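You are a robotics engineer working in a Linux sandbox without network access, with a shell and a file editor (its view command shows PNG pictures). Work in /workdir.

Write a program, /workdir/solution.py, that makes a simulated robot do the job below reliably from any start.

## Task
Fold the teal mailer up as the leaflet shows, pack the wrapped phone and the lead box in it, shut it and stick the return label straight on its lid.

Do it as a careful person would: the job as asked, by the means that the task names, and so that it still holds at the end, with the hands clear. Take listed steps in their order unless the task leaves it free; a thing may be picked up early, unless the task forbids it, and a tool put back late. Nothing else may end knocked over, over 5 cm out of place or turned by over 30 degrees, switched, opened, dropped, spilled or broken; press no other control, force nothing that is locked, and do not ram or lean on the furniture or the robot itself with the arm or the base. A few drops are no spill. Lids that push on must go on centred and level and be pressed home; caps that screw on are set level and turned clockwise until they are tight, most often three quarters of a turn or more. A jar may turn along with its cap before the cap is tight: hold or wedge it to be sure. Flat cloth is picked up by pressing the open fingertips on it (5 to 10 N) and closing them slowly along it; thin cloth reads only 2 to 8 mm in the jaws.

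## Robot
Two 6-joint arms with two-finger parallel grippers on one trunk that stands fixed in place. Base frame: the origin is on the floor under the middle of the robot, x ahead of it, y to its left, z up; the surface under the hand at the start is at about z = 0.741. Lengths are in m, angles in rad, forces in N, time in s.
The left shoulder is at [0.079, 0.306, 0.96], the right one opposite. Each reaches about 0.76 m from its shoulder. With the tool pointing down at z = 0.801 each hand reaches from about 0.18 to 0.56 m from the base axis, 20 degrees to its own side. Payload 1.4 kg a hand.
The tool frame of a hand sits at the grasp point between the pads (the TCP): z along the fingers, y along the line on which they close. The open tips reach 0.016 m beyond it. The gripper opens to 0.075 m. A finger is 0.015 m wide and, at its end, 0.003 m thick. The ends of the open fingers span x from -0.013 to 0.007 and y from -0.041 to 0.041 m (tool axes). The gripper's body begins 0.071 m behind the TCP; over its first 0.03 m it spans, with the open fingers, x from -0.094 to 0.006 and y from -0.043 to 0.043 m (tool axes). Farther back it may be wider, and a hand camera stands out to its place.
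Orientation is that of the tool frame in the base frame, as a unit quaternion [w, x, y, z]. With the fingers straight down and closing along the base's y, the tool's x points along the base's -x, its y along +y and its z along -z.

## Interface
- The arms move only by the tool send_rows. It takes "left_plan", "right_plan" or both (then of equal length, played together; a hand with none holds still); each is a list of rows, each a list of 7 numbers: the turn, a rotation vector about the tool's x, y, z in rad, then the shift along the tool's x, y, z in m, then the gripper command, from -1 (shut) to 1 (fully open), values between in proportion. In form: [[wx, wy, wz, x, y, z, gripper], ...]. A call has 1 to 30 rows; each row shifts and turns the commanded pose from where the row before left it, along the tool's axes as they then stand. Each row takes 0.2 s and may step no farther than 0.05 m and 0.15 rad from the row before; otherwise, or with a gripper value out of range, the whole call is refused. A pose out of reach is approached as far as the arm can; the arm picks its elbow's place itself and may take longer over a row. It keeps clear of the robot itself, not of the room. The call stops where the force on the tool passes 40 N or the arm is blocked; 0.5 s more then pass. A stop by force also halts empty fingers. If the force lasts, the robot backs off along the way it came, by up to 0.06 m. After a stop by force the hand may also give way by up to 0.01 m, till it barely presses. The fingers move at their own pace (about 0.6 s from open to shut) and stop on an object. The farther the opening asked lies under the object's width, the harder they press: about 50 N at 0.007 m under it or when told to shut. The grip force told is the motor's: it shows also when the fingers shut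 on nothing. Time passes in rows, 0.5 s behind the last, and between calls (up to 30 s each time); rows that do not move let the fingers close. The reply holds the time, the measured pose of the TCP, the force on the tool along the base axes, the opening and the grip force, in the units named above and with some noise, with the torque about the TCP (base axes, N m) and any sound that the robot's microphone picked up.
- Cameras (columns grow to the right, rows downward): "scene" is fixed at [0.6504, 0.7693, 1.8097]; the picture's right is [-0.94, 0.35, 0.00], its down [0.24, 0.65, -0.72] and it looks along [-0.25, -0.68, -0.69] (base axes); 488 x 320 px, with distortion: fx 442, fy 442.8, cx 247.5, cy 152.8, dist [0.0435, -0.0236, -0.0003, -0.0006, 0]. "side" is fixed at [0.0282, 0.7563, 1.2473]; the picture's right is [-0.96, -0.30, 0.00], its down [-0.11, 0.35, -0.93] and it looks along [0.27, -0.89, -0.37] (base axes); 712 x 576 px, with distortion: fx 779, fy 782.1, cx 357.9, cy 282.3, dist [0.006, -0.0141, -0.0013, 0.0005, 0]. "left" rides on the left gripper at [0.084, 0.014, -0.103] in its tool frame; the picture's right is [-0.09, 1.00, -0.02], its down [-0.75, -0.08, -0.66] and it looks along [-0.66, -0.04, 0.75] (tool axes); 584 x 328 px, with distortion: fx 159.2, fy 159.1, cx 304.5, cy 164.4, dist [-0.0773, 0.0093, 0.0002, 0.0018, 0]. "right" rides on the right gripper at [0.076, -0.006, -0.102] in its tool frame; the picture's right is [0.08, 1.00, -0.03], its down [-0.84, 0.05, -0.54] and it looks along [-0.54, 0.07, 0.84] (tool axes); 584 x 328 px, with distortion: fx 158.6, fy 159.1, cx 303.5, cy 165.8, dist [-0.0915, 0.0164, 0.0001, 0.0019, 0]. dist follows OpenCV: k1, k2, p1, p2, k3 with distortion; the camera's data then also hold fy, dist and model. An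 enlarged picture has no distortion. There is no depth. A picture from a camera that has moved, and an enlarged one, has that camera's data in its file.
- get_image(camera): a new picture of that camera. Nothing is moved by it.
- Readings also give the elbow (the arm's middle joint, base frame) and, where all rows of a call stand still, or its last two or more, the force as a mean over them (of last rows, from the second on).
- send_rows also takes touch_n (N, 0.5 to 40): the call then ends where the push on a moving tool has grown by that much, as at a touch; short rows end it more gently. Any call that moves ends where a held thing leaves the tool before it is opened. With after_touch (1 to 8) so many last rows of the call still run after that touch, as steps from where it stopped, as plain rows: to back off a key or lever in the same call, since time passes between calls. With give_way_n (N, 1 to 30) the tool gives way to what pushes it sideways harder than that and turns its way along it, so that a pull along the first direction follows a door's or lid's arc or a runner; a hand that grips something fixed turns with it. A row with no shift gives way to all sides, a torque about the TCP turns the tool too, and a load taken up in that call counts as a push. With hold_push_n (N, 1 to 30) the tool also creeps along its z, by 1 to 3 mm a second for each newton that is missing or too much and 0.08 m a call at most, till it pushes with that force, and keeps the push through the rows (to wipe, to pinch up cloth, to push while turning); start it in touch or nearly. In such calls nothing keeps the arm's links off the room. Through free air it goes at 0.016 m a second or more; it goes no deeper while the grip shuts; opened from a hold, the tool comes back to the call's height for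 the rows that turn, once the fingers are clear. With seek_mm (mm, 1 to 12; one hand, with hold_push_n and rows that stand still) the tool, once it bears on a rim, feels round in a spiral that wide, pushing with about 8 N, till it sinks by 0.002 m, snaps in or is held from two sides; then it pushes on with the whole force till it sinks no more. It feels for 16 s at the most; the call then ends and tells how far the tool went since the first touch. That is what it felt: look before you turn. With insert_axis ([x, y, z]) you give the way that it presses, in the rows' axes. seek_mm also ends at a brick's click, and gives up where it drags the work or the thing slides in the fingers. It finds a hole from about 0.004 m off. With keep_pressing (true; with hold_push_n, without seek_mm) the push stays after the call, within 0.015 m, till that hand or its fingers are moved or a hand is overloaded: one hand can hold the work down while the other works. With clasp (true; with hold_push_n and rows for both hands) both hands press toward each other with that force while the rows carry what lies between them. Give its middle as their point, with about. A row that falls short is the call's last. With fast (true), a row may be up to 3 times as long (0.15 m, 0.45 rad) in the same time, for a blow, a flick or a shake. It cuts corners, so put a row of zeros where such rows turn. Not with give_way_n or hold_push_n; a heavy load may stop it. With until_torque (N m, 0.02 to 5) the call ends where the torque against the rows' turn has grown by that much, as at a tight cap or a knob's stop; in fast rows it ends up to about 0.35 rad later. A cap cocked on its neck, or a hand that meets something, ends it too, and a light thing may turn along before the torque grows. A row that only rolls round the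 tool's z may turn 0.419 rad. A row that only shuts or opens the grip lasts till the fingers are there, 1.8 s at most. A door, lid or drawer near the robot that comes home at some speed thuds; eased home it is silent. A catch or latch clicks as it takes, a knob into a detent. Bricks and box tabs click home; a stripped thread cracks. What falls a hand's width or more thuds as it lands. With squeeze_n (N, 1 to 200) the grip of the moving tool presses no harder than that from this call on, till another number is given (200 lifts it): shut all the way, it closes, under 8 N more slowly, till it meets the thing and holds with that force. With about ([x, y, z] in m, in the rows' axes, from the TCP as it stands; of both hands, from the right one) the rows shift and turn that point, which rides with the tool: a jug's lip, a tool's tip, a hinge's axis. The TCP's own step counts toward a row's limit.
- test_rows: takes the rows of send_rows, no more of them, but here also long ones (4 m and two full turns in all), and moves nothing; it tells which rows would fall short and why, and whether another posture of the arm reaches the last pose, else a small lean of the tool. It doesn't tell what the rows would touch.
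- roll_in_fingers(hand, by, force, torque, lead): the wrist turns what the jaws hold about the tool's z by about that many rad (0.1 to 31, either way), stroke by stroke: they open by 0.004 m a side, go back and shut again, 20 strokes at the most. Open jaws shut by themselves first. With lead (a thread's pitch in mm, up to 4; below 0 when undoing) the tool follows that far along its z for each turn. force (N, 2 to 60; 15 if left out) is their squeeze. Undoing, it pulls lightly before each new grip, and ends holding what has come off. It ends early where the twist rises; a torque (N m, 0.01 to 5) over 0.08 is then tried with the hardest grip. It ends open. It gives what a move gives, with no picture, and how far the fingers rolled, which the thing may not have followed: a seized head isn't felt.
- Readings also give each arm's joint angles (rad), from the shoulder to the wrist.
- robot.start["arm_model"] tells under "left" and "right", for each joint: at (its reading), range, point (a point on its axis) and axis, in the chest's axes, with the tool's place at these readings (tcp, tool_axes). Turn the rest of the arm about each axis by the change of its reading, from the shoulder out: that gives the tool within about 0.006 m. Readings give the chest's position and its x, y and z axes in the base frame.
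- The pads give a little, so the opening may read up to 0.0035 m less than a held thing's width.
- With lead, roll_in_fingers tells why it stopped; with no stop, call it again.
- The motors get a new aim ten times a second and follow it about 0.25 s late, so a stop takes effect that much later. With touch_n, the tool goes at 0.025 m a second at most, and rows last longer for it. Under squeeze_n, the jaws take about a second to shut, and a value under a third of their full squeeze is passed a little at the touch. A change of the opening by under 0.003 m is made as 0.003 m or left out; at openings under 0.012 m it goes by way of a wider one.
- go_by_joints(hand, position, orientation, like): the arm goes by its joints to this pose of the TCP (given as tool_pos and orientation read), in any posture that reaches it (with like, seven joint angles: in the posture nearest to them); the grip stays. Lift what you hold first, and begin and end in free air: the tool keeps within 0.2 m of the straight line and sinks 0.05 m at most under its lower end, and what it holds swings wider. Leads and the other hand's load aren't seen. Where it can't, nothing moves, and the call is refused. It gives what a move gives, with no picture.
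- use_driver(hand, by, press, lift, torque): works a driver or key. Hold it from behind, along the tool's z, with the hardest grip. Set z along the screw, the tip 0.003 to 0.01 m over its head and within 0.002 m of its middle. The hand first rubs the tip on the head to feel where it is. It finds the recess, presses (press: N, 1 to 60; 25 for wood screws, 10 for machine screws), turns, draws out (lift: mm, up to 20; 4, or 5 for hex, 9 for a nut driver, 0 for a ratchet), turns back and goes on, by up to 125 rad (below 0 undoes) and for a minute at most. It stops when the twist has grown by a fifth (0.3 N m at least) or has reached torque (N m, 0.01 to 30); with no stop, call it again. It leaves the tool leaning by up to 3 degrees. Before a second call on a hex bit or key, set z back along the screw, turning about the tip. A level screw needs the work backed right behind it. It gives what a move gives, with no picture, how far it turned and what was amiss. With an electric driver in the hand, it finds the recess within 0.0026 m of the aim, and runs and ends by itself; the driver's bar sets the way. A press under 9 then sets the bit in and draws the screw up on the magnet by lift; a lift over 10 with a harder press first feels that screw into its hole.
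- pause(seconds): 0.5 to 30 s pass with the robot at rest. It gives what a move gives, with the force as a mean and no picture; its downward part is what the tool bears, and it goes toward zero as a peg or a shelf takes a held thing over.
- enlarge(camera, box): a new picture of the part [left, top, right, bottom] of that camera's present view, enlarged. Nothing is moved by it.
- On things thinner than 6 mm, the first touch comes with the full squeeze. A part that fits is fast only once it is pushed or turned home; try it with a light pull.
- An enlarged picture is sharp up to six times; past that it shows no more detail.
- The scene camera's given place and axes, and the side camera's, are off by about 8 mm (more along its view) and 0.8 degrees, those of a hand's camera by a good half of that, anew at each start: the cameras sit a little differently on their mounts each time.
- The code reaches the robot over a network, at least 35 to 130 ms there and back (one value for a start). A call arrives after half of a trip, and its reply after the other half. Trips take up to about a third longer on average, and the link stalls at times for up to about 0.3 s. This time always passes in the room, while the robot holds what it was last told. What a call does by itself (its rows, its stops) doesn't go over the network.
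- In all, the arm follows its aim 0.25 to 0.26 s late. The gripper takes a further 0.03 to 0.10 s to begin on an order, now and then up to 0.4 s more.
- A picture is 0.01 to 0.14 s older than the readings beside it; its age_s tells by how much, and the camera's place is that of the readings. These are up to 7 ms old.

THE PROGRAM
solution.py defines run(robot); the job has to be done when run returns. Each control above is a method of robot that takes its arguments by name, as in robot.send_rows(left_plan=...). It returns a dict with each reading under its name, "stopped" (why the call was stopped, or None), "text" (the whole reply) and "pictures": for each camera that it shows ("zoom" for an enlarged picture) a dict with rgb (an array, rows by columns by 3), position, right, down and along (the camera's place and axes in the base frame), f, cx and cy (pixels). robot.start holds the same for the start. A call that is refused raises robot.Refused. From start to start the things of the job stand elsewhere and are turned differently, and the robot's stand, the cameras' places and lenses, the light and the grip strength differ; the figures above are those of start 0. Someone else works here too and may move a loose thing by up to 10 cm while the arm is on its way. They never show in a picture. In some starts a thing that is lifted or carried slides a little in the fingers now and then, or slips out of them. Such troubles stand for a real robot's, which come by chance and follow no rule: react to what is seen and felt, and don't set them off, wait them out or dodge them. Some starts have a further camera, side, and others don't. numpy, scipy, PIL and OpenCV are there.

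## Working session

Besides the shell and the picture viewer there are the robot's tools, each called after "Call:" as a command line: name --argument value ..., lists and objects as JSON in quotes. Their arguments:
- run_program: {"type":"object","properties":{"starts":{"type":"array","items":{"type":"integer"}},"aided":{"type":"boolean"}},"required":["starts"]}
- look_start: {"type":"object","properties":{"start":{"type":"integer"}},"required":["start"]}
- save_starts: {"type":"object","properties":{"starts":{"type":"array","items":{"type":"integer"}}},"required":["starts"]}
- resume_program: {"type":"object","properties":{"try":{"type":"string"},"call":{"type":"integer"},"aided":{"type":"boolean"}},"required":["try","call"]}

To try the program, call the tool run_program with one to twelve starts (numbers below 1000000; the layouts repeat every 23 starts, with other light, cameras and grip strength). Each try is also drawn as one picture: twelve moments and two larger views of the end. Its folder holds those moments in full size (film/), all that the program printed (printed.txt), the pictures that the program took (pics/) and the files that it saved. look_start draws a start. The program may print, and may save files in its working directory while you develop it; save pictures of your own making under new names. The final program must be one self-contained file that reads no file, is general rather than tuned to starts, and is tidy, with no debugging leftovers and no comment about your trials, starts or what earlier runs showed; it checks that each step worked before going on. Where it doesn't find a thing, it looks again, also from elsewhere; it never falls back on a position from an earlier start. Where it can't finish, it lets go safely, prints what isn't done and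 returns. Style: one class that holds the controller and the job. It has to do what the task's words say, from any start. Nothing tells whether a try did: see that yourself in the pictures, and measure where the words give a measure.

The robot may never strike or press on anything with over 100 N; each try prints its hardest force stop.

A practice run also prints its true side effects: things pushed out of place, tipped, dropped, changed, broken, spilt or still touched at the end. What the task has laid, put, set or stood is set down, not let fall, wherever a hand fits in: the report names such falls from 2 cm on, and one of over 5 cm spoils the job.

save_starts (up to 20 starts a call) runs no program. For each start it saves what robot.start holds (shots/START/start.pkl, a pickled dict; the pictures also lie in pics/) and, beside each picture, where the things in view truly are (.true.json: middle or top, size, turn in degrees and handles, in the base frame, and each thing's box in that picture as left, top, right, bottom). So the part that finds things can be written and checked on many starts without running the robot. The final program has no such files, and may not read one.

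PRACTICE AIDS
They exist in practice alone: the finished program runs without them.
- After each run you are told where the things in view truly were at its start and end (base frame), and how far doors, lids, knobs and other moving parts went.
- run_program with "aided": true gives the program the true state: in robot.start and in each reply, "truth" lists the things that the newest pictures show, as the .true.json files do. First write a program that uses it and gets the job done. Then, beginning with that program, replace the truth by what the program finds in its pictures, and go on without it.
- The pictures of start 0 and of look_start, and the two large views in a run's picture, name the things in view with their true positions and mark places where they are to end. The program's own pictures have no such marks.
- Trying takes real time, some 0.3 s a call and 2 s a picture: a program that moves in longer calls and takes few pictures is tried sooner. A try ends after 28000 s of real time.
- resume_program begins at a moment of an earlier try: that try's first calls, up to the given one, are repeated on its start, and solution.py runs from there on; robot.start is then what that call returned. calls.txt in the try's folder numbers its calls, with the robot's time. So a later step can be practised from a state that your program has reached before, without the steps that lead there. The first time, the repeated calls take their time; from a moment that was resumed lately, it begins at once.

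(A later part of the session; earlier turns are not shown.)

```bash
cd /workdir/src; wc -l *.py; cat a_head.py
```

```text
   275 a_head.py
   245 b_ctl.py
    15 build.py
   245 c_see.py
   137 d_things.py
    98 dev.py
   310 e_fold.py
  1234 lib.py
    74 off.py
    11 tfind.py
     3 tmp0.py
    22 x_exp.py
  2669 total
"""Fold the teal mailer, pack it, shut it and stick the return label on its lid.

Lengths are in mm and angles in degrees, except joint angles and rotation vectors (rad).
The mailer's frame lies in the middle of its base: u to the right, v toward the lid, w up.
A hand's pose is that of the point between its fingertips.
"""
from collections import namedtuple
from itertools import product
from types import SimpleNamespace

import cv2
import numpy as np
from numpy.linalg import inv, norm
from scipy.optimize import least_squares
from scipy.spatial.transform import Rotation

# ---------------------------------------------------------------- geometry


def sin(degrees):
    return np.sin(np.radians(degrees))


def cos(degrees):
    return np.cos(np.radians(degrees))


def rot(vector):
    return cv2.Rodrigues(np.array(vector, float))[0]


def log(matrix):
    return Rotation.from_matrix(matrix).as_rotvec()


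def rx(degrees):
    return rot([np.radians(degrees), 0, 0])


def ry(degrees):
    return rot([0, np.radians(degrees), 0])


def rz(degrees):
    return rot([0, 0, np.radians(degrees)])


def pose(place=(0, 0, 0), axes=np.eye(3)):
    frame = np.eye(4)
    frame[:3, :3], frame[:3, 3] = axes, place
    return frame


def twist(six):
    return pose(six[:3], rot(six[3:6]))


def untwist(frame):
    return np.r_[frame[:3, 3], log(frame[:3, :3])]


def apply(frame, points):
    return np.asarray(points, float) @ frame[:3, :3].T + frame[:3, 3]


def squared(axes):
    """The rotation nearest to three rounded axes."""
    left, _, right = np.linalg.svd(np.array(axes, float).T)
    return left @ right


def heading(frame):
    return np.degrees(np.arctan2(frame[1, 0], frame[0, 0]))


def wrap(degrees, period=360):
    return (degrees + period / 2) % period - period / 2


def blend(first, second, share):
    turn = log(first[:3, :3].T @ second[:3, :3])
    return pose(first[:3, 3] + share * (second - first)[:3, 3], first[:3, :3] @ rot(share * turn))


def raised(frame, height):
    return pose((0, 0, height)) @ frame


def lattice(low, high, spacing):
    return np.array(list(product(*[np.linspace(a, b, 1 + int(np.ceil((b - a) / spacing))) for a, b in zip(low, high)])))


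def clearance(points, top, size):
    """How far points stay from a cuboid that is given by the pose of its top; below 0 inside it."""
    beyond = abs(apply(inv(top), points) + (0, 0, size[2] / 2)) - np.divide(size, 2)
    return (norm(np.maximum(beyond, 0), axis=1) + np.minimum(beyond.max(1), 0)).min()


def footprint(top, size):
    return apply(top, lattice((-size[0] / 2, -size[1] / 2, -size[2]), (size[0] / 2, size[1] / 2, -size[2]), 15))


# ---------------------------------------------------------------- the robot

HANDS = ("left", "right")
SIDE = {"left": -1, "right": 1}
OTHER = {"left": "right", "right": "left"}
JOINTS = [0, 1, 3, 4, 5, 6]
TIP = pose((0, 0, 16))
WRIST = (-44, 0, -182)
OPEN = 75
STAND = pose((0, 0, 850)), (286, 720, 850)  # the top and the size of what the arms stand on
STRETCHED = 0.55  # the elbow's angle where the arm is all but straight
DOWN = np.array([[0., -1, 0], [-1, 0, 0], [0, 0, -1]])  # in u, v, w: the camera toward the robot
STIFFNESS = np.array([80, 80, 80, 10, 10, 10]) * 1e3  # N mm / rad
DEAD_BAND = np.array([7, 19, 13, 12, 14, 13]) * 1e-3  # rad by which friction holds a joint back
LAG = np.array([0, 0, 0, 0.45, 0.45, 0.45])  # rows by which the wrist trails the other joints
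LINK_MASS = np.array([1.47, 0.98, 0.47, 0.4, 0.6])
# Usual size of an arm's errors: joint zeros, sag per N m, gear scale, backlash, camera mount.
ERROR_SIZE = np.array([[0.03] * 6, [0.003] * 3 + [0.02] * 3, [0.008] * 6, [0.002] * 6,
                       [4] * 3 + [0.008] * 3])

FINGER = [(0, -6, 2.3), (-14, -18, 4.5), (-28, -30, 6.7), (-47, -47, 14), (-61, -70, 20), (-70, -98, 24)]  # z, x, thickness
FINGER = np.array([(x, y, z) for z in np.arange(0, -71, -3.5)
                   for edge, thick in [[np.interp(-z, -np.array(FINGER)[:, 0], np.array(FINGER)[:, k]) for k in (1, 2)]]
                   for x in np.linspace(edge, 6, 2 - int(edge / 10)) for y in (0, thick)])
HAND_BODY = np.vstack([lattice((-98, -41, -108), (6, 41, -86), 25), lattice((-70, -26, -210), (-18, 26, -130), 26),
                       lattice((70, -25, -150), (103, 25, -112), 40)])

Aim = namedtuple("Aim", "pose gap push", defaults=(None, (0, 0, 0)))
View = namedtuple("View", "pose f centre rgb teal")

# ---------------------------------------------------------------- the mailer

CARD = 0.75  # half the card's thickness
Panel = namedtuple("Panel", "parent hinge outward outline")


def cut_blank():
    """The panels of the flat blank, parents first."""
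    def across(half):
        return half + [(-u, v) for u, v in half[::-1]]

    def along(half):
        return half + [(u, -v) for u, v in half[::-1]]

    ear = [(88.5, 58.5), (135.8, 58.5), (140, 62.6), (140, 96.5), (114.8, 110.5), (88.5, 112.2)]
    wing = [(82.5, 116.6), (91, 117.7), (99.3, 121.5), (107.5, 128.1), (115.7, 136.9), (124, 148.6),
            (132.3, 162.6), (132.3, 201.3), (82.5, 219.3)]
    front = [(88.5, -56), (88.5, -113.6), (10.5, -113.6), (9, -108.5), (5.2, -104.5), (1, -103.2)]
    tuck = [(78.3, 224), (78.3, 255), (76.8, 263.3), (72.6, 270.1), (65.7, 274.7), (57.5, 276.3)]
    panels = {
        "base": Panel(None, (0, 0), (0, 0), across([(90.8, -56), (90.8, 56)])),
        "front wall": Panel("base", (0, -56), (0, -1), across(front)),
        "back wall": Panel("base", (0, 56), (0, 1), across([(88.5, 56), (88.5, 114)])),
        "lid": Panel("back wall", (0, 114), (0, 1), across([(82.5, 114), (82.5, 224)])),
        "tuck flap": Panel("lid", (0, 224), (0, 1), across(tuck))}
    for side, sign in SIDE.items():
        for name, parent, outline in (
                ("front ear", "front wall", [(u, -v) for u, v in ear]),
                ("back ear", "back wall", ear),
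                ("lid wing", "lid", wing),
                ("outer wall", "base", along([(90.8, 56.7), (148.7, 56.7)])),
                ("wall top", side + " outer wall", along([(148.7, 53.8), (153.6, 53.8)])),
                ("inner wall", side + " wall top", along([(153.6, 53.5), (209.4, 50.5)]))):
            outline = [(sign * u, v) for u, v in outline]
            panels[f"{side} {name}"] = Panel(parent, outline[0], (sign, 0), outline)
    return panels


PANELS = cut_blank()
NAMES = list(PANELS)


def panel_frames(folds):
    """For each panel, the motion that takes it from the flat blank to where the folds put it."""
    frames = {None: np.eye(4)}
    for name, panel in PANELS.items():
        turn = rot(np.radians(folds.get(name, 0)) * np.array([panel.outward[1], -panel.outward[0], 0]))
        hinge = np.array([*panel.hinge, 0])
        frames[name] = frames[panel.parent] @ pose(hinge - turn @ hinge, turn)
    return np.array([frames[name] for name in NAMES])


def hangs_on(name, other):
    return name is not None and (name == other or hangs_on(PANELS[name].parent, other))


def draw_blank():
    chart = np.full((1200, 1200), 255, np.uint8)
    for index, panel in enumerate(PANELS.values()):
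        cv2.fillPoly(chart, [np.int32(np.round(np.array(panel.outline) * 2 + 600))], index)
    return chart


CHART = draw_blank()
CARRIES = np.array([[hangs_on(name, other) for name in NAMES] for other in NAMES])


def panel_at(points):
    """The index of the panel at points of the flat blank, 255 beside it."""
    cell = np.clip(points[..., :2] * 2 + 600.5, 0, 1199).astype(int)
    return CHART[cell[..., 1], cell[..., 0]]


def sample_edges(spacing=5):
    """Points on the panels' outlines: place, tangent, outward normal, panel, hinge (0 if cut)."""
    rows = []
    for index, panel in enumerate(PANELS.values()):
        corners = np.c_[panel.outline, np.zeros(len(panel.outline))]
        sense = np.sign(cv2.contourArea(np.float32(panel.outline), True))
        for start, end in zip(corners, np.roll(corners, -1, 0)):
            count = int(norm(end - start) / spacing)
            for k in range(count):
                place = start + (end - start) * (k + 0.5) / count
                tangent = (end - start) / norm(end - start)
                outward = sense * np.cross(tangent, [0, 0, 1])
                beyond = int(panel_at(place + outward))
                rows.append((place, tangent, outward, index, 0 if beyond == 255 else max(index, beyond)))
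    return SimpleNamespace(**dict(zip(("place", "tangent", "outward", "panel", "hinge"),
                                      map(np.array, zip(*rows)))))


EDGES = sample_edges()


# ---------------------------------------------------------------- the loose things


def closing(image, size):
    return cv2.morphologyEx(image, cv2.MORPH_CLOSE, cv2.getStructuringElement(cv2.MORPH_ELLIPSE, (size, size)))


def pink(rgb):
    redness = (rgb[..., 0] - rgb[..., 1]) / (rgb[..., 0] + rgb[..., 1] + 60)
    redness -= np.median(np.r_[0, redness[(rgb.min(2) > 60) & (abs(redness) < 0.1)]])
    return closing(np.uint8(redness > 0.6 * np.median(np.r_[0.15, redness[redness > 0.1]])), 25)


def printed(rgb):
    """Where there is print with something pale all round it."""
    paper = closing(rgb, 13) + 10
    level = paper[..., :2].min(2)
    even = cv2.erode(level, np.ones((7, 7))) > 0.8 * cv2.dilate(level, np.ones((7, 7)))
    pale = (level > 70) & (level > 0.72 * paper[..., :2].max(2))
    return closing(np.uint8(even & pale & (rgb[..., 0] + 10 < 0.92 * paper[..., 0])), 7)


# A thing is known by a mark on its top: a test for the mark's pixels, and the mark's length and width.
Thing = namedtuple("Thing", "name size mark mark_size squeeze")
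PHONE = Thing("wrapped phone", (138, 58, 17), pink, (138, 61), 20)
LEAD_BOX = Thing("lead box", (85, 45, 20), printed, (58, 17), 8)
LABEL = Thing("return label", (90, 60, 74), printed, (78, 50), 15)
# Where a hand looks for things from: x, y to its own side, height, lean out, lean back, roll.
LOOKOUTS = [(340, 270, 170, 10, 12, 0), (430, 300, 170, 12, 0, 90), (450, 250, 170, 0, 20, 20),
            (400, 400, 190, 0, 0, 90), (320, 330, 130, -5, -5, 30), (330, 210, 130, 15, 0, 60)]


class Unfinished(Exception):
    """A step of the job could not be done."""


class Packer:
    """The controller of both arms, their sight, and the job."""

    def __init__(self, robot):
        self.robot = robot
        self.reply = robot.start
        self.arms = {}
        for hand in HANDS:
            self.set_up_arm(hand)
        self.box = pose((360, -40, 741), rz(-90))
        self.folds = dict.fromkeys(NAMES, 0.0)
        self.places = {}
```

```bash
cd /workdir/src; cat b_ctl.py
```

```text
    # ------------------------------------------------------------ kinematics

    def set_up_arm(self, hand):
        model = self.reply["arm_model"][hand]
        chest = np.array(self.reply["chest position"])
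        axes = np.array(model["axis"])[JOINTS]
        camera = self.robot.get_image(camera=hand)["pictures"][hand]
        self.arms[hand] = SimpleNamespace(
            zero=np.array(model["at"])[JOINTS], limits=np.array(model["range"])[JOINTS].T,
            points=1e3 * (np.array(model["point"])[JOINTS] + chest), axes=axes / norm(axes, axis=1)[:, None],
            tool=pose(1e3 * (model["tcp"] + chest), squared(model["tool_axes"])) @ TIP,
            mount=inv(self.read_pose(hand)) @ self.camera_pose(camera),
            lens=(camera["f"], np.array([camera["cx"], camera["cy"]]), np.array(camera["rgb"].shape[1::-1])),
            errors=np.zeros((5, 6)), base=np.eye(4), gap=OPEN)
        self.resync(hand)

    def read_pose(self, hand):
        w, x, y, z = self.reply[hand + "_orientation"]
        axes = Rotation.from_quat([x, y, z, w]).as_matrix()
        return pose(1e3 * np.array(self.reply[hand + "_tool_pos"]), axes) @ TIP

    def read_joints(self, hand):
        return np.array(self.reply[hand + "_joint angles"])[JOINTS]

    def resync(self, hand):
        """Take the arm's measured state as the commanded one, as the robot does after a stop."""
        arm = self.arms[hand]
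        arm.command, arm.joints = self.read_pose(hand), self.read_joints(hand)
        arm.sense, arm.push, arm.astray = np.zeros(6), np.zeros(3), False
        arm.goal = self.tip(hand)

    def chain(self, hand, joints):
        """The pose of an ideal arm's hand, and a point and the direction of each joint's axis."""
        arm = self.arms[hand]
        turn, shift, points, axes = np.eye(3), np.zeros(3), np.zeros((6, 3)), np.zeros((6, 3))
        for i in range(6):
            points[i], axes[i] = turn @ arm.points[i] + shift, turn @ arm.axes[i]
            turn = turn @ rot(arm.axes[i] * (joints[i] - arm.zero[i]))
            shift = points[i] - turn @ arm.points[i]
        return pose(shift, turn) @ arm.tool, points, axes

    def jacobian(self, hand, joints):
        frame, points, axes = self.chain(hand, joints)
        return np.vstack([np.cross(axes, frame[:3, 3] - points).T, axes.T])

    def error_terms(self, hand, joints, sense):
        """What the joints' errors are proportional to: one, load, travel, way of the last move."""
        frame, points, axes = self.chain(hand, joints)
        centres = np.vstack([(points[1:-1] + points[2:]) / 2, apply(frame, (-40, 0, -106))])
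        load = np.zeros(6)
        for i in range(1, 6):
            moment = LINK_MASS[i - 1:] @ (centres[i - 1:] - points[i])
            load[i] = 9.81e-3 * (axes[i, 1] * moment[0] - axes[i, 0] * moment[1])
        return np.array([np.ones(6), load, joints - self.arms[hand].zero, sense])

    def tip(self, hand, joints=None):
        """Where the hand truly is at these joint readings (the present ones if left out)."""
        arm = self.arms[hand]
        joints = self.read_joints(hand) if joints is None else joints
        offsets = (arm.errors[:4] * self.error_terms(hand, joints, arm.sense)).sum(0)
        return arm.base @ self.chain(hand, joints + offsets)[0]

    def rough_joints(self, hand, goal):
        mirror = np.array([1, SIDE[hand], 1])
        wrist = mirror * (apply(goal, WRIST) - self.arms[hand].points[0])
        swing = np.arctan2(wrist[1], wrist[0])
        x, _, z = (mirror * goal[:3, :3].T) @ rot([0, 0, swing])
        pitch = np.arctan2(z[0], -z[2])
        level = -np.array([np.cos(pitch), 0, np.sin(pitch)])
        return [swing, 0.4, 2, np.pi - 2.4 - pitch, np.arccos(z[1]), np.arctan2(x @ np.cross(z, level), x @ level)]

    def solve(self, hand, goal, joints=None):
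        """Joint readings that put the hand at a pose; at a joint's limit the orientation gives way."""
        arm = self.arms[hand]
        low, high = arm.limits[0] + 0.05, arm.limits[1] - 0.05
        low[2] = 0.7 * STRETCHED
        joints = np.clip(self.rough_joints(hand, goal) if joints is None else joints, low, high)
        weight = np.array([1, 1, 1, 30, 30, 30])
        for _ in range(30):
            now = self.tip(hand, joints)
            miss = weight * np.r_[(goal - now)[:3, 3], log(goal[:3, :3] @ now[:3, :3].T)]
            slope = weight[:, None] * self.jacobian(hand, joints)
            for _ in range(2):
                step = np.linalg.solve(slope.T @ slope + np.eye(6), slope.T @ miss)
                slope = slope * ~((joints <= low) & (step < 0) | (joints >= high) & (step > 0))
            joints = np.clip(joints + step / max(1, abs(step).max() / 0.4), low, high)
            if abs(step).max() < 1e-3:
                break
        return joints

    @staticmethod
    def bulk(aim):
        """Points on a hand's fingers, body and camera."""
        finger = FINGER + (0, aim.gap / 2, 0)
        return apply(aim.pose, np.vstack([finger, finger * (1, -1, 1), HAND_BODY]))

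    def shortfall(self, hand, goal, push=(0, 0, 0)):
        """By how many mm plus degrees a pose lies beyond easy reach, or too near the robot's stand."""
        joints = self.solve(hand, goal)
        miss = untwist(inv(goal) @ self.tip(hand, joints))
        frame, points, _ = self.chain(hand, joints + push @ self.jacobian(hand, joints)[:3] / STIFFNESS)
        cramped = max(0, 25 - clearance(apply(frame, HAND_BODY), *STAND), 78 - clearance(points[3:4], *STAND))
        return norm(miss[:3]) + np.degrees(norm(miss[3:]) + max(0, STRETCHED - joints[2])) + cramped

    # ------------------------------------------------------------ motion

    def move(self, hand, *aims, speed=100):
        return self.move_both({hand: aims}, speed)

    def move_both(self, paths, speed=100):
        """Take hands through aims on straight lines, in step; False if the robot stopped on the way."""
        tracks = {hand: [] for hand in paths}
        for aims in zip(*paths.values()):
            legs = {hand: aim if isinstance(aim, Aim) else Aim(aim) for hand, aim in zip(paths, aims)}
            count = max(self.row_count(hand, aim, speed) for hand, aim in legs.items())
            for hand, aim in legs.items():
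                tracks[hand] += self.track(hand, aim, count)
        return self.send({hand: self.commands(hand, track) for hand, track in tracks.items()})

    def row_count(self, hand, aim, speed):
        arm = self.arms[hand]
        change = untwist(inv(arm.goal) @ aim.pose)
        closing = 0 if aim.gap is None else abs(aim.gap - arm.gap)
        return int(np.ceil(max(0.5, norm(change[:3]) / (0.2 * speed), closing / min(20, 0.4 * speed),
                               norm(change[3:]) / min(0.13, 0.05 + speed / 2500), norm(aim.push - arm.push) / 4)))

    def track(self, hand, aim, count):
        """Joints, their step, the extra command against friction and load, and the gap, row by row."""
        arm = self.arms[hand]
        start, first = arm.goal, arm.joints
        gap = arm.gap if aim.gap is None else aim.gap
        wide = norm(log(start[:3, :3].T @ aim.pose[:3, :3])) > 1.2
        last = self.solve(hand, aim.pose) if wide else None
        rows = []
        for share in np.arange(1, count + 1) / count:
            goal = blend(start, aim.pose, share)
            if wide and share < 1:
                goal[:3, :3] = self.tip(hand, first + share * (last - first))[:3, :3]
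            step = self.solve(hand, goal, arm.joints) - arm.joints if not np.allclose(start, aim.pose) else np.zeros(6)
            arm.joints = arm.joints + step
            if norm((self.tip(hand, arm.joints) - goal)[:3, 3]) > 25:
                raise Unfinished(f"a place is out of the {hand} arm's reach")
            arm.sense = np.clip(arm.sense + np.clip(step / 0.0015, -1.2, 1.2), -1, 1)
            push = arm.push + share * (aim.push - arm.push)
            extra = arm.sense * DEAD_BAND + push @ self.jacobian(hand, arm.joints)[:3] / STIFFNESS
            rows.append((arm.joints, step, extra, arm.gap + share * (gap - arm.gap)))
        arm.goal, arm.gap, arm.push = aim.pose, gap, np.array(aim.push, float)
        return rows

    def commands(self, hand, track):
        """Commanded joints and gaps; the wrist is led by its lag, and each call is eased out."""
        rows = []
        for k, (joints, step, extra, gap) in enumerate(track):
            if k == len(track) - 1 or len(rows) % 30 == 28:
                rows += [(joints + extra - (0.3 - LAG * 2 / 3) * step, gap), (joints + extra, gap)]
            else:
                rows.append((joints + extra + LAG * (step + track[k + 1][1]) / 2, gap))
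        return rows

    def send(self, plans):
        """Play commanded joints and gaps as rows."""
        rows = {hand: [] for hand in plans}
        for steps in zip(*plans.values()):
            ends = {}
            for hand, (joints, _) in zip(plans, steps):
                low, high = self.arms[hand].limits
                ends[hand] = self.chain(hand, np.clip(joints, low + 0.015, high - 0.015))[0] @ inv(TIP)
            starts = {hand: self.arms[hand].command @ inv(TIP) for hand in plans}
            changes = [untwist(inv(starts[hand]) @ ends[hand]) for hand in plans]
            parts = 1 + int(max(max(norm(c[:3]) / 49, norm(c[3:]) / 0.149) for c in changes))
            for hand, (_, gap) in zip(plans, steps):
                stops = [blend(starts[hand], ends[hand], k / parts) for k in range(parts + 1)]
                for before, after in zip(stops, stops[1:]):
                    change = untwist(inv(before) @ after)
                    rows[hand].append(np.r_[change[3:], change[:3] / 1e3, 2 * gap / OPEN - 1].clip(-1, 1).tolist())
                self.arms[hand].command = ends[hand] @ TIP
        for k in range(0, max(map(len, rows.values())), 30):
            self.reply = self.robot.send_rows(**{hand + "_plan": rows[hand][k:k + 30] for hand in plans})
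            if self.reply["stopped"]:
                for hand in plans:
                    self.resync(hand)
                return False
            for hand in plans:
                self.arms[hand].astray |= f"{hand} hand out of reach" in self.reply["text"]
        return True

    def settle(self, hand, tolerance=1.2):
        """Work off what friction has left between a free hand and its goal."""
        arm = self.arms[hand]
        trim = np.zeros(6)
        for _ in range(4):
            miss = arm.joints - self.read_joints(hand)
            if norm(self.jacobian(hand, arm.joints)[:3] @ miss) < tolerance:
                break
            sense = np.where(abs(miss) > 0.002, np.sign(miss), arm.sense)
            trim = np.where(sense == arm.sense, trim + 0.8 * miss * (abs(miss) > 0.002), 0)
            arm.sense = sense
            self.send({hand: [(arm.joints + sense * DEAD_BAND + trim, arm.gap)] * 2})

    def grip(self, hand, gap):
        arm = self.arms[hand]
        return self.move(hand, Aim(arm.goal, gap, arm.push))

    def squeeze(self, hand, force, gap=0):
        """Close the fingers with a limited force; the opening that is left."""
        self.arms[hand].gap = gap
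        self.reply = self.robot.send_rows(**{hand + "_plan": [[0] * 6 + [2 * gap / OPEN - 1]] * 2}, squeeze_n=force)
        return self.opening(hand)

    def release(self, hand, gap):
        self.squeeze(hand, 200, gap)

    def opening(self, hand):
        return 1e3 * self.reply[hand + "_finger_gap"]

    def wait(self, seconds):
        self.reply = self.robot.pause(seconds=seconds)

    def at(self, hand, u, v, w, out=0, back=0, roll=0, gap=0, finger=0, push=(0, 0, 0)):
        """An aim in the mailer's frame, mirrored for the left hand, so that u runs to the hand's own side.

        The wrist leans by `out` to that side and by `back` toward the front; `roll` turns the camera
        to that side. The place is that of the outer (finger 1) or inner (-1) pad's end, or of their middle.
        """
        sign = SIDE[hand]
        frame = self.box @ pose((sign * u, v, w), ry(sign * out) @ rx(back) @ rz(sign * roll) @ DOWN)
        return Aim(frame @ pose((0, sign * finger * gap / 2, 0)), gap,
                   self.box[:3, :3] @ np.multiply(push, (sign, 1, 1)))

    def fly(self, hand, aim, height):
        """Go up to a height over the table, across, and down to an aim."""
        arm, level = self.arms[hand], self.box[2, 3] + height
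        over = [raised(frame, max(0, level - frame[2, 3])) for frame in (arm.goal, aim.pose)]
        if arm.astray:  # the robot has cut a row short, so its command is not the one reckoned here
            self.move(hand, over[0])
            arm.command, arm.astray = self.chain(hand, self.read_joints(hand) + arm.sense * DEAD_BAND)[0], False
        return self.move(hand, over[0], Aim(over[1], aim.gap), aim, speed=200)

    def rest_pose(self, hand):
        sign = SIDE[hand]
        return pose((330, -30 - 290 * sign, self.box[2, 3] + 210), rz(-90) @ ry(20 * sign) @ rx(10) @ DOWN)

    def park(self, hand):
        self.fly(hand, Aim(self.rest_pose(hand)), 180)
```

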